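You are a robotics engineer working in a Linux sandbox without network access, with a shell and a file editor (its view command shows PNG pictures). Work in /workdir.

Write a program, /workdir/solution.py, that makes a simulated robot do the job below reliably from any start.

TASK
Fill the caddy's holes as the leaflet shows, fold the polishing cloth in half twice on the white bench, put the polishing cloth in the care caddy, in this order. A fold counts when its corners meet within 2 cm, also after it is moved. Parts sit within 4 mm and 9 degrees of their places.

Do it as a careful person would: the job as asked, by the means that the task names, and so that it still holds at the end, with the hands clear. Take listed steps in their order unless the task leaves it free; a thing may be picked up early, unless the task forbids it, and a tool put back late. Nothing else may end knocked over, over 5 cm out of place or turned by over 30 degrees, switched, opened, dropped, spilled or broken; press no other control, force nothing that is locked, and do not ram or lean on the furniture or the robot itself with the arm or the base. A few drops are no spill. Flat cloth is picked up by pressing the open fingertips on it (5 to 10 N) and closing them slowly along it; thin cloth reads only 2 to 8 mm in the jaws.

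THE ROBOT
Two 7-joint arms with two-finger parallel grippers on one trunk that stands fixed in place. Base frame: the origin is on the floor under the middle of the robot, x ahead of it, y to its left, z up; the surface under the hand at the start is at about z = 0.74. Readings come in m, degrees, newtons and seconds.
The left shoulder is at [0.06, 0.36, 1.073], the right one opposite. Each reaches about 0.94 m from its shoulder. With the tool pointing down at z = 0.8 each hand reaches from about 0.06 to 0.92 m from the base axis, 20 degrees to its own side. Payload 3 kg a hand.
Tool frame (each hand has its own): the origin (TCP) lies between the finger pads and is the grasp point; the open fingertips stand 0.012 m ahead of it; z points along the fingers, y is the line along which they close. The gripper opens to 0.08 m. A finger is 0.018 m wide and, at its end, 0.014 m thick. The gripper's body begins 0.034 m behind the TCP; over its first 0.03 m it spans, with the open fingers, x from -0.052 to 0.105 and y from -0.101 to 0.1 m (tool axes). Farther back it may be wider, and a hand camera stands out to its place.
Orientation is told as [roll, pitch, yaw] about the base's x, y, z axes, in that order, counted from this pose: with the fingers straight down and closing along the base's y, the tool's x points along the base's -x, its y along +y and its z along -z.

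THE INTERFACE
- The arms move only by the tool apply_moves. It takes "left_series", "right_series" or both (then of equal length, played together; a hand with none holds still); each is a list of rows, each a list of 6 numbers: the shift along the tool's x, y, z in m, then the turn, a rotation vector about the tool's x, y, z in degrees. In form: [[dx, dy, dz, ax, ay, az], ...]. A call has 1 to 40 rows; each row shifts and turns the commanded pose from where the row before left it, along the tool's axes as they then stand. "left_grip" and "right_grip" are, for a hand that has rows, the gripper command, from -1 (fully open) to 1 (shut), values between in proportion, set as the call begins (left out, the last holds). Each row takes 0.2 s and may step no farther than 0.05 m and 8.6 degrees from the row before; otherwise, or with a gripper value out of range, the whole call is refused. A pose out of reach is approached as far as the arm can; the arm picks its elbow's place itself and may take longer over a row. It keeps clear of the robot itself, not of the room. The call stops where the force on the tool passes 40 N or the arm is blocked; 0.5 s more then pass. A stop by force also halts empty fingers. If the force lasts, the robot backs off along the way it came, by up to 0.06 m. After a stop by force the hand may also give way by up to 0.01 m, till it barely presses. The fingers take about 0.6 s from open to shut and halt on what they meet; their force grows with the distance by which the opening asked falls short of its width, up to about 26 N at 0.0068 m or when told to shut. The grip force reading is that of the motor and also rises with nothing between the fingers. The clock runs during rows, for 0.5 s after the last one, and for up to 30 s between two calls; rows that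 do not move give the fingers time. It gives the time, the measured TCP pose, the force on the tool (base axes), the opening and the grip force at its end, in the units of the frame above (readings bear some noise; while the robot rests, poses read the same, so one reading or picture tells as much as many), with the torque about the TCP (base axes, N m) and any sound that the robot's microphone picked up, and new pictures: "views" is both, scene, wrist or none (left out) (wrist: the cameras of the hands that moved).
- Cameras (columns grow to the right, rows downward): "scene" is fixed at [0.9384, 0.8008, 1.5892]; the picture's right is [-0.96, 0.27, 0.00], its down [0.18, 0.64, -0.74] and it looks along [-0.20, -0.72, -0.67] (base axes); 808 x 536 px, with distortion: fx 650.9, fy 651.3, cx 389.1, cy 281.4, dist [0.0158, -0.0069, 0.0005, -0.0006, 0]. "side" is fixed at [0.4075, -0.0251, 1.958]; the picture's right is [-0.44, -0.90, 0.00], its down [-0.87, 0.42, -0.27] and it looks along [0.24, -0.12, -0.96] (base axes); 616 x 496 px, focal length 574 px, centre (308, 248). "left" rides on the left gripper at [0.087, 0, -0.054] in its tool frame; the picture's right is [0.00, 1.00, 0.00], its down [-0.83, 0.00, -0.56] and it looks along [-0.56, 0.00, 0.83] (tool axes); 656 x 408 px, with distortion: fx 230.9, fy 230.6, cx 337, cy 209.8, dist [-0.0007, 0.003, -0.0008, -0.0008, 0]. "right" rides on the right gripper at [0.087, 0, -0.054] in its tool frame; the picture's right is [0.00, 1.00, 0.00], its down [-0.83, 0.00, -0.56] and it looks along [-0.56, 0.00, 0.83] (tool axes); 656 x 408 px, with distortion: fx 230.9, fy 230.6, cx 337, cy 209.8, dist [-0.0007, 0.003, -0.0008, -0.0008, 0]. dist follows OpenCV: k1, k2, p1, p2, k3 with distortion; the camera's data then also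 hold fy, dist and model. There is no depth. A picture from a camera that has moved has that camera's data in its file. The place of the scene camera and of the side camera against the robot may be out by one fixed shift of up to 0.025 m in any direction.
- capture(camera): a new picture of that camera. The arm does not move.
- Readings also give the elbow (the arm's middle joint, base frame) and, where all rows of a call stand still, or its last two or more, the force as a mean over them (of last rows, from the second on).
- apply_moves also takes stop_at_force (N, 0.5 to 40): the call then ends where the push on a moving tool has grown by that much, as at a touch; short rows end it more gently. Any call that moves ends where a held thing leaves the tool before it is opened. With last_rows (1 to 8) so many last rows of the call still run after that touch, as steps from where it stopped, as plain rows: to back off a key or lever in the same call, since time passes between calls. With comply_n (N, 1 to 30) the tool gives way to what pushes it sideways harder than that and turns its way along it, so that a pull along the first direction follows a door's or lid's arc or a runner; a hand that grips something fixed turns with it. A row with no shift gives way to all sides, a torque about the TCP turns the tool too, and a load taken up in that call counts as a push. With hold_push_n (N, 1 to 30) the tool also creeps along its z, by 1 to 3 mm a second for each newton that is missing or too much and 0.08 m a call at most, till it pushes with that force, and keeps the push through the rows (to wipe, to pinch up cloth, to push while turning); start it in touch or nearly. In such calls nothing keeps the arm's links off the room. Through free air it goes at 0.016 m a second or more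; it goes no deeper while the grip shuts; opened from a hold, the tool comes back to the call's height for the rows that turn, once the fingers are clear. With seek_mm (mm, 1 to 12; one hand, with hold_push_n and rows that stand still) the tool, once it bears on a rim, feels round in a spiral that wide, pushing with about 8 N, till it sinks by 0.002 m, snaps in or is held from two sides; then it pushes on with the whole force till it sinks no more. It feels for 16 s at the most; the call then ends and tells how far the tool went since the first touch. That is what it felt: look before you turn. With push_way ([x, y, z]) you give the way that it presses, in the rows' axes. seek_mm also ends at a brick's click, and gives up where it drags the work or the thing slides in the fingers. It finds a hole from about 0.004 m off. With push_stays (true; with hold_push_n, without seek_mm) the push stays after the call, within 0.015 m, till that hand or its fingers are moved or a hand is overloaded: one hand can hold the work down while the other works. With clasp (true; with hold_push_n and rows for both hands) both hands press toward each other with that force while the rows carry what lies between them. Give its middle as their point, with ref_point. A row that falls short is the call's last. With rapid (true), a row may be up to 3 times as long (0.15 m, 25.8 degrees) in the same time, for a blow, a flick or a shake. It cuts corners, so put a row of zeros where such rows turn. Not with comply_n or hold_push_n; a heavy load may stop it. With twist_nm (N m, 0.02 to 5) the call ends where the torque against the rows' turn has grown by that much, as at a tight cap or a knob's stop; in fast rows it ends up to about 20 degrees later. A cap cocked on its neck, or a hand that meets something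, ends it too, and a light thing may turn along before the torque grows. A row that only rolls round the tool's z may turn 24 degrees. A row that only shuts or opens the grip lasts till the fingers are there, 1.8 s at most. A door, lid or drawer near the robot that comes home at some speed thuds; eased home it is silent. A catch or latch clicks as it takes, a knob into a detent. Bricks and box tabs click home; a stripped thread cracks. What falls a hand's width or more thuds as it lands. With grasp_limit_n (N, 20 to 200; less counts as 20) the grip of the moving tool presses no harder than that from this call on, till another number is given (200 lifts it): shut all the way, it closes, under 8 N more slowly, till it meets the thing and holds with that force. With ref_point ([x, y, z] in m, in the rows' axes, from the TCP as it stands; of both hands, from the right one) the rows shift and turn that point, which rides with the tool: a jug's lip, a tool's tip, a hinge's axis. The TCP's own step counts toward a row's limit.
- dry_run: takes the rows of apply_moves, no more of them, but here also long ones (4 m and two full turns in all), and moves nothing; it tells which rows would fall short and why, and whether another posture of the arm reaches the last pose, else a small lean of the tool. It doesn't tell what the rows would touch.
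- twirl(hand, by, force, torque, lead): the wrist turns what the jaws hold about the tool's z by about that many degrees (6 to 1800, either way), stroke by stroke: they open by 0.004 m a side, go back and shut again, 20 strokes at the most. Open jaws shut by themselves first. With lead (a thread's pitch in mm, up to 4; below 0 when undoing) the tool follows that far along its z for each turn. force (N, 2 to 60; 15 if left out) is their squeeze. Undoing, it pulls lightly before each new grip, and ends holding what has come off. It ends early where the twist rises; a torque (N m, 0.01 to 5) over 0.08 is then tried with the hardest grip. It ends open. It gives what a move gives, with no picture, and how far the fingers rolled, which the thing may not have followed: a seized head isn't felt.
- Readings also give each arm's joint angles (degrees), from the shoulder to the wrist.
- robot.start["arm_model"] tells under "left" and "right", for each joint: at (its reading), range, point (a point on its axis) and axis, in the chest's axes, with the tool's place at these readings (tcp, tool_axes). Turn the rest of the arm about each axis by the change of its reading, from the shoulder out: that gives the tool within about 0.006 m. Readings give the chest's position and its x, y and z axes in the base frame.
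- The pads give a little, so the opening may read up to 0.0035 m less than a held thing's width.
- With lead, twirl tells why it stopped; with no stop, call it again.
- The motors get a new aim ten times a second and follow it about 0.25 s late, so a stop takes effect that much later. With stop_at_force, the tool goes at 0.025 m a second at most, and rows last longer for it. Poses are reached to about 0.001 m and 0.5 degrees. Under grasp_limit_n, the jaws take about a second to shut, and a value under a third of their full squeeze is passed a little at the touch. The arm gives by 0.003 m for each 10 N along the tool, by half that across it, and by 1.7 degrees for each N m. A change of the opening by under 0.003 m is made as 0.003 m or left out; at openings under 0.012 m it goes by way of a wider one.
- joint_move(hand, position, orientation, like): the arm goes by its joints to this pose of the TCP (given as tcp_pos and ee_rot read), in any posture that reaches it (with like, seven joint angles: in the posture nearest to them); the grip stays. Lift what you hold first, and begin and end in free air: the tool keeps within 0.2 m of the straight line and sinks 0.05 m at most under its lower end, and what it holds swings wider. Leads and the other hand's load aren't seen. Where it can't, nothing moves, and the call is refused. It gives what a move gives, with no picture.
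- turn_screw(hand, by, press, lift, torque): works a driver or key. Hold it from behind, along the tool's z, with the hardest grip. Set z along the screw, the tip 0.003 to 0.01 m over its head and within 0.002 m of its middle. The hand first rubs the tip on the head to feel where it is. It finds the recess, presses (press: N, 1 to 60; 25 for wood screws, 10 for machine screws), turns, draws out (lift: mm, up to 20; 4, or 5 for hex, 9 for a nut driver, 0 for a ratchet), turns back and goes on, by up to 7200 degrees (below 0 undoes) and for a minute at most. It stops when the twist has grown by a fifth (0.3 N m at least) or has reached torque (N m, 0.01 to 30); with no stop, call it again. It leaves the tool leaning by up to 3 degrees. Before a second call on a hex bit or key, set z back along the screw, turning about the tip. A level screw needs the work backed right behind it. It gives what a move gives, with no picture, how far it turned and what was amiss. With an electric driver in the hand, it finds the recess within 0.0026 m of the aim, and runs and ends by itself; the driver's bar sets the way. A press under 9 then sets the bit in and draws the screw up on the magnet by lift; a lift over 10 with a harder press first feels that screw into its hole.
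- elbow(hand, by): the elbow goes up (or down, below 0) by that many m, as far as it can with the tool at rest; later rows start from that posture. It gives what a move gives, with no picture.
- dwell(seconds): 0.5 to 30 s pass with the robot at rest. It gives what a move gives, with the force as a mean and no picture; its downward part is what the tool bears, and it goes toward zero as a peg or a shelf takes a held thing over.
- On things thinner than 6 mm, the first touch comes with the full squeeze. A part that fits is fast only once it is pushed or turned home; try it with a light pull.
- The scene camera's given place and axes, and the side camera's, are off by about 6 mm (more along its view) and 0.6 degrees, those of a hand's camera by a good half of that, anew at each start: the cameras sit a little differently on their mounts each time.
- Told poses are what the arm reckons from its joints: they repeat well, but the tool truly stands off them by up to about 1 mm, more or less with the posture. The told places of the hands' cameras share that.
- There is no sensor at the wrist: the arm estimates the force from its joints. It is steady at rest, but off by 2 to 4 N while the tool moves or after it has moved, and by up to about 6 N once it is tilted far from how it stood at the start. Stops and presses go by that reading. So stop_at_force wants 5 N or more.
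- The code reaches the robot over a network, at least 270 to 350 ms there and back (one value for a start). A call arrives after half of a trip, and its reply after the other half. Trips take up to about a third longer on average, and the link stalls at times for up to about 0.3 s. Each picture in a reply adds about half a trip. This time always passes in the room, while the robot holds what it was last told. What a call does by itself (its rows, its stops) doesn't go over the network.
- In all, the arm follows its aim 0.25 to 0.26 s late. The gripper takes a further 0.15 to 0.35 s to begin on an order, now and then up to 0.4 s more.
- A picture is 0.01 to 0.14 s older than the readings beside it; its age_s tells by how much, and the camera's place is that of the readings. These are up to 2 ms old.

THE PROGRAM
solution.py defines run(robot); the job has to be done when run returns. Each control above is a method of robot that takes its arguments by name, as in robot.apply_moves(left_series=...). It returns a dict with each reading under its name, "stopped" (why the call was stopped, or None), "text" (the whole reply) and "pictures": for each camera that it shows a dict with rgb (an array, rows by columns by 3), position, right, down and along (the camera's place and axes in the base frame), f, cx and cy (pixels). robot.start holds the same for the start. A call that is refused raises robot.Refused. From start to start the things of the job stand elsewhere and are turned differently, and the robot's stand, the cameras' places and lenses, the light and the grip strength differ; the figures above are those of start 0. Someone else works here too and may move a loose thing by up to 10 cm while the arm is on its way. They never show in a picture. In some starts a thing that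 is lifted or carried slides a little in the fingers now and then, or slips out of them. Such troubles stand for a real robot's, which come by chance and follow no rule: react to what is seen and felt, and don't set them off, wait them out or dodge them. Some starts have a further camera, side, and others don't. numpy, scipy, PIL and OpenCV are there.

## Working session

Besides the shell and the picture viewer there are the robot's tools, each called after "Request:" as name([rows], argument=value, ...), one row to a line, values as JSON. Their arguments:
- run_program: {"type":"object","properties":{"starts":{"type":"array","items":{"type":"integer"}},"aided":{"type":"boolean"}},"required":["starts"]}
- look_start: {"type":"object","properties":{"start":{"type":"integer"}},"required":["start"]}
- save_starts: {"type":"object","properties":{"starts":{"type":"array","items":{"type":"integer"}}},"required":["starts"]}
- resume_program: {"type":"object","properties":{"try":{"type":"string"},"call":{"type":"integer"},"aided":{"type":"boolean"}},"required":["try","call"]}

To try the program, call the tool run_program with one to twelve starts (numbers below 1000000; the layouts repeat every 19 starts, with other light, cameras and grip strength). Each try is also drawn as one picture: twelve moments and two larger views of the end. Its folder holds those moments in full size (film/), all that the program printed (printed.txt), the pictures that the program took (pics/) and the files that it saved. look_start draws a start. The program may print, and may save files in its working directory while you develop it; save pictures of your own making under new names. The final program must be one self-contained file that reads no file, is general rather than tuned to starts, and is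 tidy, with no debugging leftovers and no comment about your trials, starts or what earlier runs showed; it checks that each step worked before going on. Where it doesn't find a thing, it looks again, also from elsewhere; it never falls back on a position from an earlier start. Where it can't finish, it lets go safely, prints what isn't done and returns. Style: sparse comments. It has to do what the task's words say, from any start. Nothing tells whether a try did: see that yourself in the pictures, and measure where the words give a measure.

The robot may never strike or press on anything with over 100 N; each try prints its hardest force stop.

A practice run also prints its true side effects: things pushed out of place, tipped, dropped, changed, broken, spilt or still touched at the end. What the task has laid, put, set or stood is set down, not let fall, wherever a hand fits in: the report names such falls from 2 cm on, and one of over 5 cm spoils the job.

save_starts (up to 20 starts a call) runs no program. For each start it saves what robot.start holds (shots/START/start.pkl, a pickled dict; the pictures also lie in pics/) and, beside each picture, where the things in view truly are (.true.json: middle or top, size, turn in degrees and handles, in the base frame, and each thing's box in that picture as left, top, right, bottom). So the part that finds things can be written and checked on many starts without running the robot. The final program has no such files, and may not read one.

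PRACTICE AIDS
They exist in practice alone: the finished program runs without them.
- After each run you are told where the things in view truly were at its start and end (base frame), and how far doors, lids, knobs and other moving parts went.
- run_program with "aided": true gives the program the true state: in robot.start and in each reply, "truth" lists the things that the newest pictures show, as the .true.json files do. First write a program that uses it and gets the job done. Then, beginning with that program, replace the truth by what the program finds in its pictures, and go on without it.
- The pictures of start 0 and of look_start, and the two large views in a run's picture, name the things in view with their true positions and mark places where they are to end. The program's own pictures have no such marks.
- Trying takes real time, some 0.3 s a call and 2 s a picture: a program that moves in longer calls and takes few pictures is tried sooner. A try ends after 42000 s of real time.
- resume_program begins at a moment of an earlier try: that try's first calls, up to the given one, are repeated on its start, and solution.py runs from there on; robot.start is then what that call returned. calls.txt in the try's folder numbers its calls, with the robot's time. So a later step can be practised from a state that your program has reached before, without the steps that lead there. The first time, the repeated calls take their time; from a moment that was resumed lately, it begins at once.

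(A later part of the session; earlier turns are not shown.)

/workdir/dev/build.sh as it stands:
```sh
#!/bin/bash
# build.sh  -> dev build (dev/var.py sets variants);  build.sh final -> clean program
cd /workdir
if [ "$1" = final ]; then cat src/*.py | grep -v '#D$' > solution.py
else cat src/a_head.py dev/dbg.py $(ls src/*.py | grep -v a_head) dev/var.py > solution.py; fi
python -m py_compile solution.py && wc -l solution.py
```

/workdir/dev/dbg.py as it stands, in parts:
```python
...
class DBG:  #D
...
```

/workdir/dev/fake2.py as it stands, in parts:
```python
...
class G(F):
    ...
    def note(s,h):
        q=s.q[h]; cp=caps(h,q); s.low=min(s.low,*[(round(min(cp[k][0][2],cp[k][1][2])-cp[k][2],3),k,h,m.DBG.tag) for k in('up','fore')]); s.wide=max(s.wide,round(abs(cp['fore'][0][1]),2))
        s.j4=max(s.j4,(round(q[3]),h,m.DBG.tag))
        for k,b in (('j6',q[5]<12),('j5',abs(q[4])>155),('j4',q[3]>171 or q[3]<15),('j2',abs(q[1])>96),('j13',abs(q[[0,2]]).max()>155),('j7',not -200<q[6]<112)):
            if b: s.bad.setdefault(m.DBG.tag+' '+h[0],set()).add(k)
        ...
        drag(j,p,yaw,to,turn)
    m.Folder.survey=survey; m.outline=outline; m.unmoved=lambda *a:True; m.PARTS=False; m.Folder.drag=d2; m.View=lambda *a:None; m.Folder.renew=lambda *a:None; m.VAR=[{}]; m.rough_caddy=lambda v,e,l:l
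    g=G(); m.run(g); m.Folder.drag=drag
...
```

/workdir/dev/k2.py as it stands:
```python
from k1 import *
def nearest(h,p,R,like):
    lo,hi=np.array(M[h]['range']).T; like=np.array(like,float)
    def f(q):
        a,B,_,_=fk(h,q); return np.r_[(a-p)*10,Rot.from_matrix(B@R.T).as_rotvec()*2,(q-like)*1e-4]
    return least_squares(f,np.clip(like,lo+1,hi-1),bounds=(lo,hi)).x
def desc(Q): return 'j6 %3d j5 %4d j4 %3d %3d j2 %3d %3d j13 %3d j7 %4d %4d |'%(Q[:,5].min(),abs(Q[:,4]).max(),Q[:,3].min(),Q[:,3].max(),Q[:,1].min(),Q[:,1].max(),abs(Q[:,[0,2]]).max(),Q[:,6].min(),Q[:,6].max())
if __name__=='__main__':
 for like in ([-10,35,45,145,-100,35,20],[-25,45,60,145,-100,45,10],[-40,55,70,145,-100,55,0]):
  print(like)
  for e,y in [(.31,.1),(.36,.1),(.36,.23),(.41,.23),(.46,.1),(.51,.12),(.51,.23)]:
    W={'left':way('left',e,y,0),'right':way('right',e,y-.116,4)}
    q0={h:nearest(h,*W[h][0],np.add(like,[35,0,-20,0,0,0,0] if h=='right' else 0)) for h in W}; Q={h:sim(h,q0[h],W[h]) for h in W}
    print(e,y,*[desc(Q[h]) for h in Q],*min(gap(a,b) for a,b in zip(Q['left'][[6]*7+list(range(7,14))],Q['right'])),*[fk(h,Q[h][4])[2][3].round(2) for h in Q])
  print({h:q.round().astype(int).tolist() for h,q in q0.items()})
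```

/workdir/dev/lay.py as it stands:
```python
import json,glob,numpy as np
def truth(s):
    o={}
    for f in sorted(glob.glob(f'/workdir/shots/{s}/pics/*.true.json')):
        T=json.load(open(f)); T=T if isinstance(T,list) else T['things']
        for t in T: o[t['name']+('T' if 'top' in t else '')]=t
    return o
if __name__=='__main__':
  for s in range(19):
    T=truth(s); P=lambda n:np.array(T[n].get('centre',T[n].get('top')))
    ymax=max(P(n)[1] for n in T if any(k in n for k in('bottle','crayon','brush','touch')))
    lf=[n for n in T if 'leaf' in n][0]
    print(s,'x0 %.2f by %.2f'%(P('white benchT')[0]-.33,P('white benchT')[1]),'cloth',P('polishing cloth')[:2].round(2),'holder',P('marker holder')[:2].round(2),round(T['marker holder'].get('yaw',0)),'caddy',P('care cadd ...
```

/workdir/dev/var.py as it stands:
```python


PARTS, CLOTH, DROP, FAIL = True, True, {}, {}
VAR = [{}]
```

```bash
cd /workdir; sed -i 's/m.View=lambda \*a:None/m.View=lambda *a:type("V",(),dict(sees=lambda s,x:np.ones(1),project=lambda s,x:x))()/' dev/fake2.py; sed -i "s/q\[3\]>171 or q\[3\]<15/q[3]>171 or q[3]<42/" dev/fake2.py; time python dev/fake2.py 0 8 12 15 16 18 2>&1 | cut -c1-330; grep " drag\| hang\| strip r\| square r\| flat r" /tmp/f_start16/log.txt | cut -c1-170
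```

```text
0 lane -0.001 {} {} (np.float64(0.874), 'fore', 'left', 'scoop') (144, 'left', 'ready') ## clock 258.19999999999646
8 lane 0.094 {} {} (np.float64(0.868), 'fore', 'left', 'scoop') (158, 'left', 'to scoop') ## clock 261.79999999999626
12 lane -0.050 {} {} (np.float64(0.889), 'fore', 'left', 'scoop') (157, 'right', 'end') ## clock 259.5999999999963
15 lane 0.055 {} {} (np.float64(0.876), 'fore', 'left', 'scoop') (162, 'left', 'to scoop') ## clock 260.79999999999626
16 lane 0.104 {} {'hoist': (0.015, 'fore', 'w6'), 'lay': (0.02, 'fore', 'w6')} (np.float64(0.86), 'fore', 'left', 'scoop') (146, 'left', 'lift') ## clock 363.99999999999284
18 lane 0.055 {'tray r': 'j4'} {'hoist': (0.026, 'fore', 'w6')} (np.float64(0.865), 'fore', 'left', 'scoop') (144, 'right', 'flat') ## clock 260.19999999999635
  flat r [0.6405, 0.213, 1.04] [-0.1, 19.9, 180.0] F [0.0, 0.0, 0.0] w 0.08 10.799999999999994 J [34, 50, 24, 55, -36, 68, -120]  
  drag r [0.6293, 0.1493, 0.8008] [0.1, -0.1, 137.7] F [0.0, 0.0, 0.0] w 0.08 13.999999999999986 J [28, 62, 22, 65, -23, 57, -86]  
  drag r [0.6295, 0.1493, 0.7591] [0.1, -0.1, 137.7] F [0.0, 0.0, 0.0] w 0.08 15.399999999999984 J [29, 67, 21, 62, -24, 55, -86]  
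  drag r [0.6295, 0.1493, 0.7591] [0.1, -0.1, 137.7] F [0.0, 0.0, 0.0] w 0.08 17.19999999999998 J [29, 67, 21, 62, -24, 55, -86]  
  drag r [0.6295, 0.1493, 0.7591] [0.1, -0.1, 137.7] F [0.0, 0.0, 0.0] w 0.08 18.99999999999998 J [29, 67, 21, 62, -24, 55, -86]  
  drag r [0.6295, 0.1493, 0.7591] [0.1, -0.1, 137.7] F [0.0, 0.0, 0.0] w 0.08 20.799999999999976 J [29, 67, 21, 62, -24, 55, -86]  
  drag r [0.5936, 0.1099, 0.7591] [-0.1, -0.0, 137.7] F [0.0, 0.0, 0.0] w 0.08 22.99999999999997 J [24, 56, 21, 83, -26, 45, -83]  
  drag r [0.5936, 0.1099, 0.8391] [-0.1, -0.0, 137.7] F [0.0, 0.0, 0.0] w 0.08 24.59999999999997 J [22, 48, 24, 86, -23, 51, -84]  
  flat r [0.6363, 0.2131, 1.0401] [-0.1, 20.0, 179.9] F [0.0, 0.0, 0.0] w 0.08 27.399999999999963 J [34, 49, 26, 56, -38, 67, -119]  
  strip r [0.608, 0.1648, 1.0001] [0.0, 3.9, 90.0] F [0.0, 0.0, 0.0] w 0.08 70.40000000000025 J [14, 66, 69, 54, -60, 92, -27]  
  drag r [0.608, 0.1648, 1.0001] [0.0, 3.9, 90.0] F [0.0, 0.0, 0.0] w 0.08 71.40000000000025 J [14, 66, 69, 54, -60, 92, -27]  
  drag r [0.4969, -0.4792, 1.0627] [-0.2, 0.5, 59.4] F [0.0, 0.0, 0.0] w 0.08 76.4000000000003 J [-108, 65, 112, 132, -57, 89, -31]  
  drag l [0.641, 0.1791, 0.8015] [0.0, 0.0, -90.0] F [0.0, 0.0, 0.0] w 0.08 80.20000000000034 J [-43, 71, 70, 108, -77, 66, -32]  
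  drag l [0.641, 0.1794, 0.7595] [0.0, 0.0, -90.0] F [0.0, 0.0, 0.0] w 0.08 81.60000000000035 J [-41, 74, 66, 106, -80, 63, -31]  
  drag l [0.641, 0.1794, 0.7595] [0.0, 0.0, -90.0] F [0.0, 0.0, 0.0] w 0.08 83.40000000000036 J [-41, 74, 66, 106, -80, 63, -31]  
  drag l [0.641, 0.1794, 0.7595] [0.0, 0.0, -90.0] F [0.0, 0.0, 0.0] w 0.08 85.20000000000037 J [-41, 74, 66, 106, -80, 63, -31]  
  drag l [0.641, 0.1794, 0.7595] [0.0, 0.0, -90.0] F [0.0, 0.0, 0.0] w 0.08 87.00000000000038 J [-41, 74, 66, 106, -80, 63, -31]  
  drag l [0.6454, 0.1794, 0.7595] [0.0, 0.0, -90.0] F [0.0, 0.0, 0.0] w 0.08 88.20000000000039 J [-41, 74, 66, 105, -80, 63, -32]  
  drag l [0.6454, 0.1794, 0.8395] [0.0, 0.0, -90.0] F [0.0, 0.0, 0.0] w 0.08 89.8000000000004 J [-45, 69, 73, 108, -74, 69, -33]  
  strip r [0.6074, 0.1651, 1.001] [0.0, 3.9, 90.0] F [0.0, 0.0, 0.0] w 0.08 99.8000000000005 J [15, 65, 67, 54, -59, 92, -27]  
  drag r [0.6074, 0.1651, 1.001] [0.0, 3.9, 90.0] F [0.0, 0.0, 0.0] w 0.08 100.8000000000005 J [15, 65, 67, 54, -59, 92, -27]  
  drag r [0.497, -0.4792, 1.0627] [-0.2, 0.5, 59.4] F [0.0, 0.0, 0.0] w 0.08 105.80000000000055 J [-109, 63, 112, 132, -56, 87, -32]  
  drag l [0.6415, 0.1789, 0.8013] [0.0, 0.0, -90.0] F [0.0, 0.0, 0.0] w 0.08 109.60000000000059 J [-44, 73, 71, 108, -78, 67, -32]  
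  drag l [0.6409, 0.1795, 0.7596] [0.0, 0.0, -90.0] F [0.0, 0.0, 0.0] w 0.08 111.0000000000006 J [-42, 76, 67, 106, -81, 64, -31]  
  drag l [0.6409, 0.1795, 0.7596] [0.0, 0.0, -90.0] F [0.0, 0.0, 0.0] w 0.08 112.80000000000061 J [-42, 76, 67, 106, -81, 64, -31]  
  drag l [0.6409, 0.1795, 0.7596] [0.0, 0.0, -90.0] F [0.0, 0.0, 0.0] w 0.08 114.60000000000062 J [-42, 76, 67, 106, -81, 64, -31]  
  drag l [0.6409, 0.1795, 0.7596] [0.0, 0.0, -90.0] F [0.0, 0.0, 0.0] w 0.08 116.40000000000063 J [-42, 76, 67, 106, -81, 64, -31]  
  drag l [0.6454, 0.1794, 0.7596] [0.0, 0.0, -90.0] F [0.0, 0.0, 0.0] w 0.08 117.60000000000063 J [-42, 76, 67, 105, -81, 65, -32]  
  drag l [0.6454, 0.1794, 0.8396] [0.0, 0.0, -90.0] F [0.0, 0.0, 0.0] w 0.08 119.20000000000064 J [-45, 70, 74, 108, -75, 70, -33]  
  strip r [0.6075, 0.1651, 1.001] [0.0, 3.9, 90.0] F [0.0, 0.0, 0.0] w 0.08 129.20000000000067 J [15, 64, 66, 54, -57, 91, -27]  
  drag r [0.6075, 0.1651, 1.001] [0.0, 3.9, 90.0] F [0.0, 0.0, 0.0] w 0.08 130.20000000000067 J [15, 64, 66, 54, -57, 91, -27]  
  drag r [0.497, -0.4792, 1.0627] [-0.2, 0.5, 59.4] F [0.0, 0.0, 0.0] w 0.08 135.20000000000044 J [-110, 61, 112, 132, -55, 85, -33]  
  drag l [0.6415, 0.1789, 0.8014] [0.0, 0.0, -90.0] F [0.0, 0.0, 0.0] w 0.08 139.00000000000028 J [-44, 74, 72, 107, -79, 69, -31]  
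  drag l [0.6409, 0.1795, 0.7594] [0.0, 0.0, -90.0] F [0.0, 0.0, 0.0] w 0.08 140.40000000000026 J [-43, 77, 68, 106, -83, 66, -31]  
  drag l [0.6409, 0.1795, 0.7594] [0.0, 0.0, -90.0] F [0.0, 0.0, 0.0] w 0.08 142.20000000000022 J [-43, 77, 68, 106, -83, 66, -31]  
  drag l [0.6409, 0.1795, 0.7594] [0.0, 0.0, -90.0] F [0.0, 0.0, 0.0] w 0.08 144.00000000000017 J [-43, 77, 68, 106, -83, 66, -31]  
  drag l [0.6409, 0.1795, 0.7594] [0.0, 0.0, -90.0] F [0.0, 0.0, 0.0] w 0.08 145.80000000000013 J [-43, 77, 68, 106, -83, 66, -31]  
  drag l [0.6454, 0.1794, 0.7594] [0.0, 0.0, -90.0] F [0.0, 0.0, 0.0] w 0.08 147.0000000000001 J [-42, 77, 68, 105, -82, 66, -31]  
  drag l [0.6454, 0.1794, 0.8394] [0.0, 0.0, -90.0] F [0.0, 0.0, 0.0] w 0.08 148.60000000000008 J [-45, 72, 75, 108, -76, 71, -32]  
  strip r [0.6075, 0.1651, 1.001] [0.0, 3.9, 90.0] F [0.0, 0.0, 0.0] w 0.08 158.59999999999968 J [15, 63, 64, 54, -56, 91, -28]  
  drag r [0.6075, 0.1651, 1.001] [0.0, 3.9, 90.0] F [0.0, 0.0, 0.0] w 0.08 159.59999999999968 J [15, 63, 64, 54, -56, 91, -28]  
  drag r [0.497, -0.4792, 1.0627] [-0.2, 0.5, 59.4] F [0.0, 0.0, 0.0] w 0.08 164.59999999999945 J [-111, 59, 112, 133, -53, 84, -34]  
  drag l [0.6415, 0.1789, 0.8016] [0.0, 0.0, -90.0] F [0.0, 0.0, 0.0] w 0.08 168.3999999999993 J [-45, 76, 73, 107, -81, 70, -31]  
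  drag l [0.6409, 0.1795, 0.7596] [0.0, 0.0, -90.0] F [0.0, 0.0, 0.0] w 0.08 169.79999999999927 J [-43, 78, 69, 106, -84, 67, -31]  
  drag l [0.6409, 0.1795, 0.7596] [0.0, 0.0, -90.0] F [0.0, 0.0, 0.0] w 0.08 171.59999999999923 J [-43, 78, 69, 106, -84, 67, -31]  
  drag l [0.6409, 0.1795, 0.7596] [0.0, 0.0, -90.0] F [0.0, 0.0, 0.0] w 0.08 173.39999999999918 J [-43, 78, 69, 106, -84, 67, -31]  
  drag l [0.6409, 0.1795, 0.7596] [0.0, 0.0, -90.0] F [0.0, 0.0, 0.0] w 0.08 175.19999999999914 J [-43, 78, 69, 106, -84, 67, -31]  
  drag l [0.6454, 0.1794, 0.7596] [0.0, 0.0, -90.0] F [0.0, 0.0, 0.0] w 0.08 176.39999999999912 J [-43, 79, 69, 105, -84, 67, -31]  
  drag l [0.6454, 0.1794, 0.8396] [0.0, 0.0, -90.0] F [0.0, 0.0, 0.0] w 0.08 177.9999999999991 J [-46, 73, 76, 108, -78, 73, -32]  
  strip r [0.6075, 0.1651, 1.001] [0.0, 3.9, 90.0] F [0.0, 0.0, 0.0] w 0.08 187.9999999999987 J [16, 63, 63, 54, -54, 90, -28]  
  drag r [0.6075, 0.1651, 1.001] [0.0, 3.9, 90.0] F [0.0, 0.0, 0.0] w 0.08 188.9999999999987 J [16, 63, 63, 54, -54, 90, -28]  
  drag r [0.497, -0.4792, 1.0627] [-0.2, 0.5, 59.4] F [0.0, 0.0, 0.0] w 0.08 193.99999999999847 J [-112, 56, 112, 133, -52, 82, -35]  
  drag l [0.6415, 0.1789, 0.8014] [0.0, 0.0, -90.0] F [0.0, 0.0, 0.0] w 0.08 197.7999999999983 J [-45, 77, 74, 107, -82, 71, -31]  
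  drag l [0.6409, 0.1795, 0.7594] [0.0, 0.0, -90.0] F [0.0, 0.0, 0.0] w 0.08 199.19999999999828 J [-44, 80, 70, 106, -85, 69, -31]  
  drag l [0.6409, 0.1795, 0.7594] [0.0, 0.0, -90.0] F [0.0, 0.0, 0.0] w 0.08 200.99999999999824 J [-44, 80, 70, 106, -85, 69, -31]  
  drag l [0.6409, 0.1795, 0.7594] [0.0, 0.0, -90.0] F [0.0, 0.0, 0.0] w 0.08 202.7999999999982 J [-44, 80, 70, 106, -85, 69, -31]  
  drag l [0.6409, 0.1795, 0.7594] [0.0, 0.0, -90.0] F [0.0, 0.0, 0.0] w 0.08 204.59999999999815 J [-44, 80, 70, 106, -85, 69, -31]  
  drag l [0.6454, 0.1794, 0.7594] [0.0, 0.0, -90.0] F [0.0, 0.0, 0.0] w 0.08 205.79999999999814 J [-43, 80, 70, 105, -85, 69, -31]  
  drag l [0.6454, 0.1794, 0.8394] [0.0, 0.0, -90.0] F [0.0, 0.0, 0.0] w 0.08 207.3999999999981 J [-46, 75, 78, 107, -79, 74, -32]  
  strip r [0.6075, 0.1651, 1.001] [0.0, 3.9, 90.0] F [0.0, 0.0, 0.0] w 0.08 217.3999999999977 J [16, 62, 61, 54, -52, 89, -28]  
  square r [0.5963, 0.1923, 0.9501] [0.0, 4.0, 89.9] F [0.0, 0.0, 0.0] w 0.08 259.79999999999643 J [19, 68, 63, 52, -58, 88, -26]  
  drag r [0.5963, 0.1923, 0.96] [0.0, 4.0, 89.9] F [0.0, 0.0, 0.0] w 0.08 260.79999999999643 J [20, 68, 64, 51, -58, 89, -26]  
  drag r [0.4964, -0.4791, 1.0621] [-0.1, 0.4, 59.3] F [0.0, 0.0, 0.0] w 0.08 265.9999999999962 J [-110, 60, 112, 132, -54, 85, -33]  
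  drag l [0.6026, 0.2088, 0.8019] [0.0, -0.2, -90.3] F [0.0, 0.0, 0.0] w 0.08 269.59999999999604 J [-51, 68, 71, 117, -78, 63, -31]  
  drag l [0.6032, 0.2094, 0.7596] [0.0, 0.1, -90.0] F [0.0, 0.0, 0.0] w 0.08 270.999999999996 J [-49, 71, 66, 115, -82, 61, -29]  
  drag l [0.6032, 0.2094, 0.7596] [0.0, 0.1, -90.0] F [0.0, 0.0, 0.0] w 0.08 272.799999999996 J [-49, 71, 66, 115, -82, 61, -29]  
  drag l [0.6032, 0.2094, 0.7596] [0.0, 0.1, -90.0] F [0.0, 0.0, 0.0] w 0.08 274.59999999999593 J [-49, 71, 66, 115, -82, 61, -29]  
  drag l [0.6032, 0.2094, 0.7596] [0.0, 0.1, -90.0] F [0.0, 0.0, 0.0] w 0.08 276.3999999999959 J [-49, 71, 66, 115, -82, 61, -29]  
  drag l [0.5258, 0.1881, 0.7596] [0.0, 0.1, -0.3] F [0.0, 0.0, 0.0] w 0.08 283.39999999999554 J [-50, 64, 64, 128, -83, 55, 69]  
  drag l [0.5258, 0.1881, 0.8396] [0.0, 0.1, -0.3] F [0.0, 0.0, 0.0] w 0.08 284.9999999999955 J [-57, 58, 75, 132, -73, 59, 66]  
  drag r [0.54, 0.1892, 0.8017] [0.2, 0.0, 179.9] F [0.0, 0.0, 0.0] w 0.08 298.99999999999494 J [9, 76, 65, 75, -69, 70, -103]  
  drag r [0.54, 0.1895, 0.7594] [-0.1, 0.0, 179.9] F [0.0, 0.0, 0.0] w 0.08 300.3999999999949 J [10, 80, 62, 73, -71, 67, -103]  
  drag r [0.54, 0.1895, 0.7594] [-0.1, 0.0, 179.9] F [0.0, 0.0, 0.0] w 0.08 302.1999999999949 J [10, 80, 62, 73, -71, 67, -103]  
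  drag r [0.54, 0.1895, 0.7594] [-0.1, 0.0, 179.9] F [0.0, 0.0, 0.0] w 0.08 303.9999999999948 J [10, 80, 62, 73, -71, 67, -103]  
  drag r [0.54, 0.1895, 0.7594] [-0.1, 0.0, 179.9] F [0.0, 0.0, 0.0] w 0.08 305.7999999999948 J [10, 80, 62, 73, -71, 67, -103]  
  drag r [0.5465, 0.1894, 0.7594] [0.0, 0.0, 180.0] F [0.0, 0.0, 0.0] w 0.08 306.99999999999477 J [10, 80, 62, 72, -71, 68, -104]  
  drag r [0.5465, 0.1894, 0.8394] [0.0, 0.0, 180.0] F [0.0, 0.0, 0.0] w 0.08 308.59999999999474 J [8, 74, 67, 75, -67, 73, -104]  
  hang r [0.5629, 0.1969, 1.0467] [0.0, 0.0, 90.0] F [0.0, 0.0, 0.0] w 0.0036 338.79999999999376 J [15, 60, 69, 59, -54, 90, -23]  
real	0m15.833s
user	0m15.498s
sys	0m0.246s
```

```bash
cd /workdir; python dev/resume.py 035 2011 zzz; cat >> dev/var.py <<'E'
_begin = DBG.begin
def _b(job, steps):
    steps = _begin(job, steps); job.__dict__.update(_S); job.asked['right'] = 0
    follow = job.follow
    def take():
        def once(*a, **k): job.follow = follow
        job.follow = once
        return np.array([0.503, 0.2235, 0.7445]), 0.0167
    job.take_square = take
    return steps[3:]
DBG.begin = _b
E
dev/build.sh; ls runs | tail -3
```

```text
1622 solution.py
035_start2013
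035_start2014
035_start2015
```

Request:
resume_program(try="035_start2011", call=159, aided=true)

```text
start 2011: the program ran to its end; ended at 479 s after 11 calls; force stops 0; side effects: none; picture: runs/036_start2011/film.png
truly, at the start (base frame, m): care caddy middle [0.69, -0.203, 0.758], turned 99.0 degrees; polish bottle middle [0.804, 0.055, 0.798], turned 53.0 degrees; oil bottle middle [0.88, 0.03, 0.791], turned -42.0 degrees; yellow wax crayon middle [0.777, -0.018, 0.776], turned 133.0 degrees; touch-up marker middle [0.6, 0.017, 0.794], turned -75.0 degrees; red wax crayon middle [0.738, 0.076, 0.776], turned 124.0 degrees; stencil brush middle [0.682, 0.038, 0.797], turned -75.0 degrees; polishing cloth middle [0.726, 0.249, 0.74], its own corners [[0.56, 0.396, 0.741], [0.579, 0.094, 0.741], [0.882, 0.107, 0.741], [0.864, 0.409, 0.741]], 100% lying open; white bench top [0.86, 0.085, 0.74], turned -90.0 degrees; care caddy top [0.719, -0.199, 0.746], turned 99.0 degrees; marker holder middle [0.621, 0.022, 0.75], turned -75.0 degrees
truly, at the end (base frame, m): care caddy middle [0.69, -0.203, 0.758], turned 99.0 degrees; polish bottle middle [0.604, -0.316, 0.806], turned 69.0 degrees; oil bottle middle [0.594, -0.263, 0.799], turned -158.0 degrees; yellow wax crayon middle [0.572, -0.112, 0.784], turned -7.0 degrees; touch-up marker middle [0.589, -0.22, 0.796], turned -105.0 degrees; red wax crayon middle [0.578, -0.15, 0.784], turned 72.0 degrees; stencil brush middle [0.584, -0.185, 0.799], turned -80.0 degrees; polishing cloth middle [0.71, -0.196, 0.749], its own corners [[0.774, -0.107, 0.748], [0.77, -0.115, 0.749], [0.764, -0.116, 0.75], [0.77, -0.117, 0.747]], 27% lying open; white bench top [0.86, 0.085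, 0.74], turned -90.0 degrees; care caddy top [0.719, -0.199, 0.746], turned 99.0 degrees
```

```bash
cd /workdir; cut -c1-190 runs/036_start2011/log.txt; printf '\n\nPARTS, CLOTH, DROP, FAIL = True, True, {}, {}\nVAR = [{}]\n' > dev/var.py; dev/build.sh
```

```text
{}
## scooped4 [[81,49,308],[86,43,308],[89,40,308],[73,43,294]] 1.053 0.09 D 21
  carry r [0.5884, 0.1998, 1.0429] [0.6, 0.8, 85.0] F [1.8, 1.5, -0.2] w 0.0031 448.5 J [45, 72, 30, 7, -29, 103, -37]  
!! short carry [([-40.6, 411.8, -7.1], 76)]
# note elbow locked [44.6, 72.2, 29.7, 6.6, -28.8, 103.0, -37.0]
  carry r [0.5739, 0.1855, 1.0526] [0.8, 0.9, 84.9] F [1.5, 0.7, -0.4] w 0.0031 451.2 J [22, 50, 45, 57, -33, 85, -26]  
  carry r [0.6302, -0.212, 1.0501] [0.1, 4.9, 9.2] F [1.5, 0.6, 0.7] w 0.0031 455.3 J [-19, 13, 36, 107, -7, 68, 10]  
## hung [[8,-11,315],[0,-15,317],[-3,-16,318],[0,0,303]] 1.059 0.1 D 22
  tray r [0.7496, -0.2998, 1.0394] [0.0, -0.1, 8.7] F [0.1, -0.1, -1.1] w 0.0031 458.3 J [-20, 31, 32, 85, -17, 69, 6]  
  tray r [0.7286, -0.1532, 0.7736] [-0.1, -0.3, 8.6] F [2.6, -1.7, 4.5] w 0.0031 463.7 J [-2, 53, 23, 88, -27, 44, 24]  
  tray r [0.7284, -0.153, 0.7735] [-0.1, -0.3, 8.7] F [2.8, -1.7, 3.7] w 0.0031 464.7 J [-2, 53, 23, 88, -27, 44, 24]  
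## down [[12,-25,42],[4,-27,44],[1,-28,45],[0,0,30]] 0.786 0.24 D 32
  loose r [0.7285, -0.1528, 0.7733] [-0.1, -0.3, 8.7] F [1.8, 0.6, 1.2] w 0.04 467.2 J [-2, 53, 23, 88, -27, 44, 24]  
  loose r [0.7282, -0.1527, 0.9103] [0.1, 0.0, 8.8] F [1.3, 0.5, -0.5] w 0.04 469.7 J [-5, 40, 28, 90, -21, 56, 20]  
  end r [0.7185, -0.1781, 0.9708] [0.0, 19.8, 90.1] F [1.7, -0.2, -0.3] w 0.08 474.1 J [-6, 38, 35, 84, -40, 76, -51]  
## END [-88.0, -75.7] [65.5, 79.6] -180 [[4,10,7],[0,2,8],[-6,1,9],[0,0,6]] 0.761 0.27 D 14
  end r [0.7185, -0.1781, 0.9708] [0.0, 19.8, 90.1] F [1.5, -0.1, -0.2] w 0.08 475.4 J [-6, 38, 35, 84, -40, 76, -51]  
  end r [0.4994, -0.4793, 1.0614] [-0.1, 0.5, 60.0] F [1.1, 1.8, -0.6] w 0.08 479.0 J [-41, -17, 25, 137, 8, 59, -81]  
## clock 479.0
1605 solution.py
```

Request:
run_program(starts=[3040,3044,3045,3048,3049,3051,3052,3054,3056,3058,3075,3077], aided=true)

```text
start 3040: the program ran to its end; ended at 449 s after 160 calls; force stops 0; side effects: none; picture: runs/037_start3040/film.png
truly, at the start (base frame, m): care caddy middle [0.638, -0.278, 0.758], turned -7.0 degrees; polish bottle middle [0.828, -0.116, 0.798], turned 39.0 degrees; oil bottle middle [0.828, -0.025, 0.791], turned 158.0 degrees; yellow wax crayon middle [0.697, -0.075, 0.776], turned 56.0 degrees; touch-up marker middle [0.55, -0.072, 0.794], turned -99.0 degrees; red wax crayon middle [0.752, -0.045, 0.776], turned -83.0 degrees; stencil brush middle [0.633, -0.085, 0.797], turned -99.0 degrees; polishing cloth middle [0.68, 0.175, 0.74], its own corners [[0.505, 0.312, 0.741], [0.543, 0.012, 0.741], [0.845, 0.044, 0.741], [0.807, 0.343, 0.741]], 100% lying open; white bench top [0.81, -0.015, 0.74], turned -90.0 degrees; care caddy top [0.635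, -0.307, 0.746], turned -7.0 degrees; marker holder middle [0.571, -0.075, 0.75], turned -99.0 degrees
truly, at the end (base frame, m): care caddy middle [0.638, -0.278, 0.758], turned -7.0 degrees; polish bottle middle [0.553, -0.164, 0.806], turned 13.0 degrees; oil bottle middle [0.606, -0.17, 0.799], turned -86.0 degrees; yellow wax crayon middle [0.759, -0.188, 0.784], turned 95.0 degrees; touch-up marker middle [0.649, -0.175, 0.796], turned -52.0 degrees; red wax crayon middle [0.719, -0.183, 0.784], turned 108.0 degrees; stencil brush middle [0.683, -0.179, 0.799], turned -178.0 degrees; polishing cloth middle [0.632, -0.317, 0.749], its own corners [[0.559, -0.238, 0.747], [0.567, -0.237, 0.749], [0.568, -0.243, 0.75], [0.574, -0.242, 0.747]], 27% lying open; white bench top [0.81, -0.015, 0.74], turned -90.0 degrees; care caddy top [0.635, -0.307, 0.746], turned -7.0 degrees

start 3044: the program ran to its end; ended at 431 s after 156 calls; force stops 0; side effects: none; picture: runs/037_start3044/film.png
truly, at the start (base frame, m): care caddy middle [0.667, -0.408, 0.758], turned -79.0 degrees; polish bottle middle [0.798, -0.17, 0.798], turned 131.0 degrees; oil bottle middle [0.729, -0.186, 0.791], turned -92.0 degrees; yellow wax crayon middle [0.49, -0.123, 0.776], turned 145.0 degrees; touch-up marker middle [0.587, -0.194, 0.794], turned -100.0 degrees; red wax crayon middle [0.573, -0.129, 0.776], turned -161.0 degrees; stencil brush middle [0.67, -0.209, 0.797], turned -100.0 degrees; polishing cloth middle [0.68, 0.073, 0.74], its own corners [[0.531, 0.237, 0.741], [0.517, -0.065, 0.741], [0.82, -0.084, 0.741], [0.833, 0.217, 0.741]], 100% lying open; white bench top [0.81, -0.115, 0.74], turned -90.0 degrees; care caddy top [0.638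, -0.414, 0.746], turned -79.0 degrees; marker holder middle [0.608, -0.198, 0.75], turned -100.0 degrees; care kit leaflet middle [1.016, -0.076, 0.873], turned -81.0 degrees
truly, at the end (base frame, m): care caddy middle [0.667, -0.408, 0.758], turned -79.0 degrees; polish bottle middle [0.748, -0.29, 0.806], turned 102.0 degrees; oil bottle middle [0.76, -0.344, 0.799], turned -116.0 degrees; yellow wax crayon middle [0.787, -0.494, 0.784], turned 168.0 degrees; touch-up marker middle [0.768, -0.387, 0.796], turned -121.0 degrees; red wax crayon middle [0.781, -0.456, 0.784], turned -173.0 degrees; stencil brush middle [0.774, -0.422, 0.799], turned -95.0 degrees; polishing cloth middle [0.63, -0.413, 0.749], its own corners [[0.686, -0.321, 0.748], [0.692, -0.329, 0.749], [0.686, -0.333, 0.75], [0.685, -0.332, 0.747]], 27% lying open; white bench top [0.81, -0.115, 0.74], turned -90.0 degrees; care caddy top [0.638, -0.414, 0.746], turned -79.0 degrees; marker holder middle [0.608, -0.198, 0.75], turned -100.0 degrees; leg foot middle [0.85, 0.52, 0.773], turned -90.0 degrees

start 3045: the program ran to its end; ended at 464 s after 166 calls; force stops 0; side effects: none; picture: runs/037_start3045/film.png
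truly, at the start (base frame, m): care caddy middle [0.618, -0.277, 0.758], turned -90.0 degrees; polish bottle middle [0.761, -0.083, 0.798], turned 133.0 degrees; oil bottle middle [0.808, -0.174, 0.791], turned 85.0 degrees; yellow wax crayon middle [0.691, -0.034, 0.776], turned 66.0 degrees; touch-up marker middle [0.55, -0.062, 0.794], turned -104.0 degrees; red wax crayon middle [0.674, 0.016, 0.777], turned 117.0 degrees; stencil brush middle [0.632, -0.082, 0.797], turned -104.0 degrees; polishing cloth middle [0.676, 0.149, 0.74], its own corners [[0.51, 0.296, 0.741], [0.529, -0.006, 0.741], [0.832, 0.007, 0.741], [0.814, 0.309, 0.741]], 100% lying open; white bench top [0.81, -0.015, 0.74], turned -90.0 degrees; care caddy top [0.588, -0.277, 0.746], turned -90.0 degrees; marker holder middle [0.57, -0.067, 0.75], turned -104.0 degrees
truly, at the end (base frame, m): care caddy middle [0.618, -0.277, 0.758], turned -90.0 degrees; polish bottle middle [0.721, -0.179, 0.806], turned 107.0 degrees; oil bottle middle [0.722, -0.233, 0.799], turned 122.0 degrees; yellow wax crayon middle [0.722, -0.383, 0.784], turned 87.0 degrees; touch-up marker middle [0.721, -0.274, 0.796], turned -46.0 degrees; red wax crayon middle [0.722, -0.347, 0.784], turned -123.0 degrees; stencil brush middle [0.721, -0.31, 0.799], turned -96.0 degrees; polishing cloth middle [0.582, -0.275, 0.749], its own corners [[0.655, -0.194, 0.748], [0.655, -0.204, 0.749], [0.649, -0.205, 0.75], [0.648, -0.203, 0.747]], 27% lying open; white bench top [0.81, -0.015, 0.74], turned -90.0 degrees; care caddy top [0.589, -0.277, 0.746], turned -90.0 degrees

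start 3048: the program ran to its end; ended at 435 s after 154 calls; force stops 0; side effects: none; picture: runs/037_start3048/film.png
truly, at the start (base frame, m): care caddy middle [0.611, -0.185, 0.758], turned -104.0 degrees; polish bottle middle [0.784, 0.058, 0.798], turned -114.0 degrees; oil bottle middle [0.702, 0.076, 0.791], turned -169.0 degrees; yellow wax crayon middle [0.445, 0.161, 0.776], turned 165.0 degrees; touch-up marker middle [0.566, 0.012, 0.794], turned -86.0 degrees; red wax crayon middle [0.518, 0.066, 0.776], turned 115.0 degrees; stencil brush middle [0.649, 0.017, 0.797], turned -86.0 degrees; polishing cloth middle [0.645, 0.283, 0.74], its own corners [[0.485, 0.436, 0.741], [0.492, 0.134, 0.741], [0.796, 0.136, 0.741], [0.788, 0.438, 0.741]], 100% lying open; white bench top [0.76, 0.085, 0.74], turned -90.0 degrees; care caddy top [0.582, -0.178, 0.746], turned -104.0 degrees; marker holder middle [0.587, 0.013, 0.75], turned -86.0 degrees
truly, at the end (base frame, m): care caddy middle [0.611, -0.185, 0.758], turned -104.0 degrees; polish bottle middle [0.734, -0.112, 0.806], turned -144.0 degrees; oil bottle middle [0.721, -0.165, 0.799], turned 164.0 degrees; yellow wax crayon middle [0.686, -0.313, 0.784], turned -175.0 degrees; touch-up marker middle [0.712, -0.206, 0.796], turned -59.0 degrees; red wax crayon middle [0.695, -0.278, 0.784], turned 89.0 degrees; stencil brush middle [0.703, -0.242, 0.799], turned -68.0 degrees; polishing cloth middle [0.581, -0.179, 0.749], its own corners [[0.497, -0.239, 0.748], [0.496, -0.232, 0.749], [0.5, -0.233, 0.75], [0.506, -0.234, 0.747]], 27% lying open; white bench top [0.76, 0.085, 0.74], turned -90.0 degrees; care caddy top [0.582, -0.178, 0.746], turned -104.0 degrees

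start 3049: the program ran to its end; ended at 484 s after 171 calls; force stops 0; side effects: none; picture: runs/037_start3049/film.png
truly, at the start (base frame, m): care caddy middle [0.601, -0.373, 0.758], turned 4.0 degrees; polish bottle middle [0.801, -0.081, 0.798], turned -130.0 degrees; oil bottle middle [0.8, -0.24, 0.791], turned -90.0 degrees; yellow wax crayon middle [0.447, -0.034, 0.776], turned -164.0 degrees; touch-up marker middle [0.523, -0.111, 0.794], turned -106.0 degrees; red wax crayon middle [0.666, -0.097, 0.776], turned 88.0 degrees; stencil brush middle [0.604, -0.134, 0.797], turned -106.0 degrees; polishing cloth middle [0.628, 0.166, 0.74], its own corners [[0.452, 0.301, 0.741], [0.493, 0.001, 0.741], [0.794, 0.036, 0.741], [0.753, 0.336, 0.741]], 100% lying open; white bench top [0.76, -0.065, 0.74], turned -90.0 degrees; care caddy top [0.603, -0.403, 0.746], turned 4.0 degrees; marker holder middle [0.543, -0.117, 0.75], turned -106.0 degrees
truly, at the end (base frame, m): care caddy middle [0.601, -0.373, 0.758], turned 4.0 degrees; polish bottle middle [0.496, -0.277, 0.806], turned -151.0 degrees; oil bottle middle [0.55, -0.274, 0.799], turned -180.0 degrees; yellow wax crayon middle [0.702, -0.263, 0.784], turned -135.0 degrees; touch-up marker middle [0.593, -0.271, 0.796], turned -125.0 degrees; red wax crayon middle [0.664, -0.265, 0.784], turned 113.0 degrees; stencil brush middle [0.628, -0.268, 0.799], turned -79.0 degrees; polishing cloth middle [0.599, -0.405, 0.749], its own corners [[0.515, -0.342, 0.748], [0.516, -0.342, 0.748], [0.525, -0.342, 0.75], [0.524, -0.35, 0.747]], 27% lying open; white bench top [0.76, -0.065, 0.74], turned -90.0 degrees; care caddy top [0.603, -0.402, 0.746], turned 4.0 degrees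; leg foot middle [0.8, 0.57, 0.773], turned -90.0 degrees; leg foot middle [0.8, 0.66, 0.773], turned -90.0 degrees

start 3051: the program ran to its end; ended at 988 s after 225 calls; force stops 0; side effects: none; picture: runs/037_start3051/film.png
truly, at the start (base frame, m): care caddy middle [0.601, -0.304, 0.758], turned 61.0 degrees; polish bottle middle [0.65, -0.037, 0.798], turned 97.0 degrees; oil bottle middle [0.759, -0.04, 0.791], turned 121.0 degrees; yellow wax crayon middle [0.749, 0.025, 0.776], turned -169.0 degrees; touch-up marker middle [0.447, -0.072, 0.794], turned -91.0 degrees; red wax crayon middle [0.592, -0.094, 0.776], turned -167.0 degrees; stencil brush middle [0.531, -0.073, 0.797], turned -91.0 degrees; polishing cloth middle [0.576, 0.149, 0.74], its own corners [[0.41, 0.296, 0.741], [0.429, -0.006, 0.741], [0.732, 0.007, 0.741], [0.714, 0.309, 0.741]], 100% lying open; white bench top [0.71, -0.015, 0.74], turned -90.0 degrees; care caddy top [0.627, -0.318, 0.746], turned 61.0 degrees; marker holder middle [0.468, -0.072, 0.75], turned -91.0 degrees
truly, at the end (base frame, m): care caddy middle [0.559, -0.289, 0.758], turned 65.0 degrees; polish bottle middle [0.425, -0.336, 0.806], turned 76.0 degrees; oil bottle middle [0.448, -0.285, 0.799], turned 73.0 degrees; yellow wax crayon middle [0.749, 0.025, 0.776], turned -169.0 degrees; touch-up marker middle [0.465, -0.247, 0.796], turned -69.0 degrees; red wax crayon middle [0.592, -0.094, 0.776], turned -167.0 degrees; stencil brush middle [0.686, -0.304, 0.753], turned 156.0 degrees; polishing cloth middle [0.576, 0.149, 0.74], its own corners [[0.41, 0.296, 0.741], [0.429, -0.006, 0.741], [0.732, 0.007, 0.741], [0.714, 0.309, 0.741]], 100% lying open; white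 bench top [0.71, -0.015, 0.74], turned -90.0 degrees; care caddy top [0.586, -0.301, 0.746], turned 65.0 degrees; leg foot middle [0.75, 0.62, 0.773], turned -90.0 degrees; leg foot middle [0.75, 0.71, 0.773], turned -90.0 degrees
Stopped: the brush could not be stowed. Not done: fill the caddy's holes; fold the cloth once; fold the cloth a second time; put the cloth in the caddy.

start 3052: the program ran to its end; ended at 459 s after 169 calls; force stops 0; side effects: none; picture: runs/037_start3052/film.png
truly, at the start (base frame, m): care caddy middle [0.47, -0.315, 0.758], turned -92.0 degrees; polish bottle middle [0.659, -0.123, 0.798], turned 7.0 degrees; oil bottle middle [0.596, -0.125, 0.791], turned -52.0 degrees; yellow wax crayon middle [0.331, -0.103, 0.776], turned 123.0 degrees; touch-up marker middle [0.438, -0.139, 0.794], turned -86.0 degrees; red wax crayon middle [0.39, -0.075, 0.776], turned -10.0 degrees; stencil brush middle [0.522, -0.133, 0.797], turned -86.0 degrees; polishing cloth middle [0.502, 0.105, 0.74], its own corners [[0.347, 0.263, 0.741], [0.344, -0.039, 0.741], [0.648, -0.047, 0.741], [0.65, 0.255, 0.741]], 100% lying open; white bench top [0.66, -0.065, 0.74], turned -90.0 degrees; care caddy top [0.441, -0.314, 0.746], turned -92.0 degrees; marker holder middle [0.459, -0.137, 0.75], turned -86.0 degrees; care kit leaflet middle [0.86, -0.177, 0.873], turned -80.0 degrees
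truly, at the end (base frame, m): care caddy middle [0.47, -0.315, 0.758], turned -92.0 degrees; polish bottle middle [0.577, -0.219, 0.806], turned -19.0 degrees; oil bottle middle [0.575, -0.275, 0.799], turned -77.0 degrees; yellow wax crayon middle [0.57, -0.426, 0.784], turned 72.0 degrees; touch-up marker middle [0.574, -0.316, 0.796], turned -62.0 degrees; red wax crayon middle [0.57, -0.388, 0.784], turned -64.0 degrees; stencil brush middle [0.572, -0.353, 0.799], turned -79.0 degrees; polishing cloth middle [0.443, -0.316, 0.749], its own corners [[0.369, -0.396, 0.747], [0.368, -0.385, 0.748], [0.373, -0.374, 0.75], [0.378, -0.384, 0.747]], 28% lying open; white bench top [0.66, -0.065, 0.74], turned -90.0 degrees; care caddy top [0.441, -0.314, 0.746], turned -92.0 degrees; leg foot middle [0.7, 0.57, 0.773], turned -90.0 degrees; leg foot middle [0.7, 0.66, 0.773], turned -90.0 degrees; leg foot middle [0.79, 0.57, 0.773], turned -90.0 degrees; leg tube middle [0.65, 0.742, 0.784], turned -90.0 degrees; foot holder middle [0.745, 0.615, 0.751], turned -90.0 degrees; leg foot middle [0.79, 0.66, 0.773], turned -90.0 degrees

start 3054: the program ran to its end; ended at 437 s after 162 calls; force stops 0; side effects: none; picture: runs/037_start3054/film.png
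truly, at the start (base frame, m): care caddy middle [0.636, -0.255, 0.758], turned -95.0 degrees; polish bottle middle [0.824, -0.193, 0.798], turned -179.0 degrees; oil bottle middle [0.699, -0.065, 0.791], turned -149.0 degrees; yellow wax crayon middle [0.592, 0.023, 0.777], turned 25.0 degrees; touch-up marker middle [0.546, -0.07, 0.794], turned -80.0 degrees; red wax crayon middle [0.841, -0.065, 0.776], turned 27.0 degrees; stencil brush middle [0.629, -0.055, 0.797], turned -80.0 degrees; polishing cloth middle [0.676, 0.149, 0.74], its own corners [[0.51, 0.296, 0.741], [0.529, -0.006, 0.741], [0.832, 0.007, 0.741], [0.814, 0.309, 0.741]], 100% lying open; white bench top [0.81, -0.015, 0.74], turned -90.0 degrees; care caddy top [0.607, -0.252, 0.746], turned -95.0 degrees; marker holder middle [0.567, -0.066, 0.75], turned -80.0 degrees
truly, at the end (base frame, m): care caddy middle [0.636, -0.255, 0.758], turned -95.0 degrees; polish bottle middle [0.747, -0.163, 0.806], turned 124.0 degrees; oil bottle middle [0.741, -0.219, 0.799], turned -172.0 degrees; yellow wax crayon middle [0.73, -0.372, 0.784], turned 49.0 degrees; touch-up marker middle [0.74, -0.261, 0.796], turned -52.0 degrees; red wax crayon middle [0.734, -0.334, 0.784], turned 107.0 degrees; stencil brush middle [0.736, -0.296, 0.799], turned -61.0 degrees; polishing cloth middle [0.61, -0.258, 0.749], its own corners [[0.536, -0.33, 0.748], [0.532, -0.326, 0.749], [0.538, -0.322, 0.75], [0.537, -0.32, 0.747]], 26% lying open; white bench top [0.81, -0.015, 0.74], turned -90.0 degrees; care caddy top [0.607, -0.252, 0.746], turned -95.0 degrees

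start 3056: the program ran to its end; ended at 476 s after 169 calls; force stops 0; side effects: none; picture: runs/037_start3056/film.png
truly, at the start (base frame, m): care caddy middle [0.69, -0.203, 0.758], turned 99.0 degrees; polish bottle middle [0.804, 0.055, 0.798], turned 53.0 degrees; oil bottle middle [0.88, 0.03, 0.791], turned -42.0 degrees; yellow wax crayon middle [0.777, -0.018, 0.776], turned 133.0 degrees; touch-up marker middle [0.6, 0.017, 0.794], turned -75.0 degrees; red wax crayon middle [0.738, 0.076, 0.776], turned 124.0 degrees; stencil brush middle [0.682, 0.038, 0.797], turned -75.0 degrees; polishing cloth middle [0.726, 0.249, 0.74], its own corners [[0.56, 0.396, 0.741], [0.579, 0.094, 0.741], [0.882, 0.107, 0.741], [0.864, 0.409, 0.741]], 100% lying open; white bench top [0.86, 0.085, 0.74], turned -90.0 degrees; care caddy top [0.719, -0.199, 0.746], turned 99.0 degrees; marker holder middle [0.621, 0.022, 0.75], turned -75.0 degrees
truly, at the end (base frame, m): care caddy middle [0.69, -0.203, 0.758], turned 99.0 degrees; polish bottle middle [0.604, -0.317, 0.806], turned 68.0 degrees; oil bottle middle [0.595, -0.264, 0.799], turned -157.0 degrees; yellow wax crayon middle [0.571, -0.112, 0.784], turned 4.0 degrees; touch-up marker middle [0.589, -0.222, 0.796], turned -116.0 degrees; red wax crayon middle [0.577, -0.15, 0.784], turned 53.0 degrees; stencil brush middle [0.584, -0.185, 0.799], turned -80.0 degrees; polishing cloth middle [0.717, -0.205, 0.749], its own corners [[0.772, -0.111, 0.747], [0.773, -0.121, 0.749], [0.767, -0.125, 0.75], [0.77, -0.122, 0.747]], 27% lying open; white bench top [0.86, 0.085, 0.74], turned -90.0 degrees; care caddy top [0.719, -0.199, 0.746], turned 99.0 degrees

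start 3058: the program ran to its end; ended at 453 s after 167 calls; force stops 0; side effects: none; picture: runs/037_start3058/film.png
truly, at the start (base frame, m): care caddy middle [0.736, -0.353, 0.758], turned -176.0 degrees; polish bottle middle [0.884, -0.129, 0.798], turned 94.0 degrees; oil bottle middle [0.794, -0.152, 0.791], turned 64.0 degrees; yellow wax crayon middle [0.565, -0.243, 0.776], turned -90.0 degrees; touch-up marker middle [0.623, -0.159, 0.794], turned -91.0 degrees; red wax crayon middle [0.591, -0.109, 0.776], turned 42.0 degrees; stencil brush middle [0.707, -0.161, 0.797], turned -91.0 degrees; polishing cloth middle [0.751, 0.087, 0.74], its own corners [[0.582, 0.23, 0.741], [0.607, -0.071, 0.741], [0.91, -0.051, 0.741], [0.885, 0.25, 0.741]], 100% lying open; white bench top [0.86, -0.115, 0.74], turned -90.0 degrees; care caddy top [0.734, -0.324, 0.746], turned -176.0 degrees; marker holder middle [0.644, -0.159, 0.75], turned -91.0 degrees
truly, at the end (base frame, m): care caddy middle [0.737, -0.353, 0.758], turned -175.0 degrees; polish bottle middle [0.845, -0.446, 0.806], turned 72.0 degrees; oil bottle middle [0.789, -0.451, 0.799], turned 91.0 degrees; yellow wax crayon middle [0.638, -0.465, 0.784], turned -80.0 degrees; touch-up marker middle [0.748, -0.456, 0.796], turned -109.0 degrees; red wax crayon middle [0.676, -0.461, 0.784], turned 99.0 degrees; stencil brush middle [0.713, -0.459, 0.799], turned -69.0 degrees; polishing cloth middle [0.73, -0.329, 0.749], its own corners [[0.647, -0.267, 0.748], [0.653, -0.262, 0.749], [0.654, -0.266, 0.75], [0.655, -0.272, 0.747]], 27% lying open; white bench top [0.86, -0.115, 0.74], turned -90.0 degrees; care caddy top [0.735, -0.324, 0.746], turned -175.0 degrees

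start 3075: the program ran to its end; ended at 464 s after 168 calls; force stops 0; side effects: none; picture: runs/037_start3075/film.png
truly, at the start (base frame, m): care caddy middle [0.69, -0.203, 0.758], turned 99.0 degrees; polish bottle middle [0.804, 0.055, 0.798], turned 53.0 degrees; oil bottle middle [0.88, 0.03, 0.791], turned -42.0 degrees; yellow wax crayon middle [0.777, -0.018, 0.776], turned 133.0 degrees; touch-up marker middle [0.6, 0.017, 0.794], turned -75.0 degrees; red wax crayon middle [0.738, 0.076, 0.776], turned 124.0 degrees; stencil brush middle [0.682, 0.038, 0.797], turned -75.0 degrees; polishing cloth middle [0.726, 0.249, 0.74], its own corners [[0.56, 0.396, 0.741], [0.579, 0.094, 0.741], [0.882, 0.107, 0.741], [0.864, 0.409, 0.741]], 100% lying open; white bench top [0.86, 0.085, 0.74], turned -90.0 degrees; care caddy top [0.719, -0.199, 0.746], turned 99.0 degrees; marker holder middle [0.621, 0.022, 0.75], turned -75.0 degrees
truly, at the end (base frame, m): care caddy middle [0.689, -0.203, 0.758], turned 99.0 degrees; polish bottle middle [0.602, -0.316, 0.806], turned 68.0 degrees; oil bottle middle [0.595, -0.262, 0.799], turned -157.0 degrees; yellow wax crayon middle [0.571, -0.112, 0.784], turned -7.0 degrees; touch-up marker middle [0.588, -0.221, 0.796], turned -116.0 degrees; red wax crayon middle [0.578, -0.15, 0.784], turned 73.0 degrees; stencil brush middle [0.583, -0.185, 0.799], turned -80.0 degrees; polishing cloth middle [0.714, -0.195, 0.751], its own corners [[0.773, -0.108, 0.747], [0.777, -0.117, 0.749], [0.771, -0.118, 0.75], [0.764, -0.116, 0.747]], 25% lying open; white bench top [0.86, 0.085, 0.74], turned -90.0 degrees; care caddy top [0.719, -0.199, 0.746], turned 99.0 degrees

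start 3077: the program ran to its end; ended at 500 s after 180 calls; force stops 0; side effects: none; picture: runs/037_start3077/film.png
truly, at the start (base frame, m): care caddy middle [0.736, -0.353, 0.758], turned -176.0 degrees; polish bottle middle [0.884, -0.129, 0.798], turned 94.0 degrees; oil bottle middle [0.794, -0.152, 0.791], turned 64.0 degrees; yellow wax crayon middle [0.565, -0.243, 0.776], turned -90.0 degrees; touch-up marker middle [0.623, -0.159, 0.794], turned -91.0 degrees; red wax crayon middle [0.591, -0.109, 0.776], turned 42.0 degrees; stencil brush middle [0.707, -0.161, 0.797], turned -91.0 degrees; polishing cloth middle [0.751, 0.087, 0.74], its own corners [[0.582, 0.23, 0.741], [0.607, -0.071, 0.741], [0.91, -0.051, 0.741], [0.885, 0.25, 0.741]], 100% lying open; white bench top [0.86, -0.115, 0.74], turned -90.0 degrees; care caddy top [0.734, -0.324, 0.746], turned -176.0 degrees; marker holder middle [0.644, -0.159, 0.75], turned -91.0 degrees
truly, at the end (base frame, m): care caddy middle [0.737, -0.353, 0.758], turned -175.0 degrees; polish bottle middle [0.844, -0.448, 0.806], turned 42.0 degrees; oil bottle middle [0.788, -0.452, 0.799], turned 92.0 degrees; yellow wax crayon middle [0.637, -0.464, 0.784], turned -70.0 degrees; touch-up marker middle [0.747, -0.455, 0.796], turned -108.0 degrees; red wax crayon middle [0.676, -0.46, 0.784], turned -37.0 degrees; stencil brush middle [0.711, -0.457, 0.799], turned -68.0 degrees; polishing cloth middle [0.728, -0.329, 0.75], its own corners [[0.645, -0.27, 0.748], [0.651, -0.257, 0.747], [0.655, -0.262, 0.749], [0.655, -0.271, 0.747]], 27% lying open; white bench top [0.86, -0.115, 0.74], turned -90.0 degrees; care caddy top [0.735, -0.324, 0.746], turned -175.0 degrees
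```

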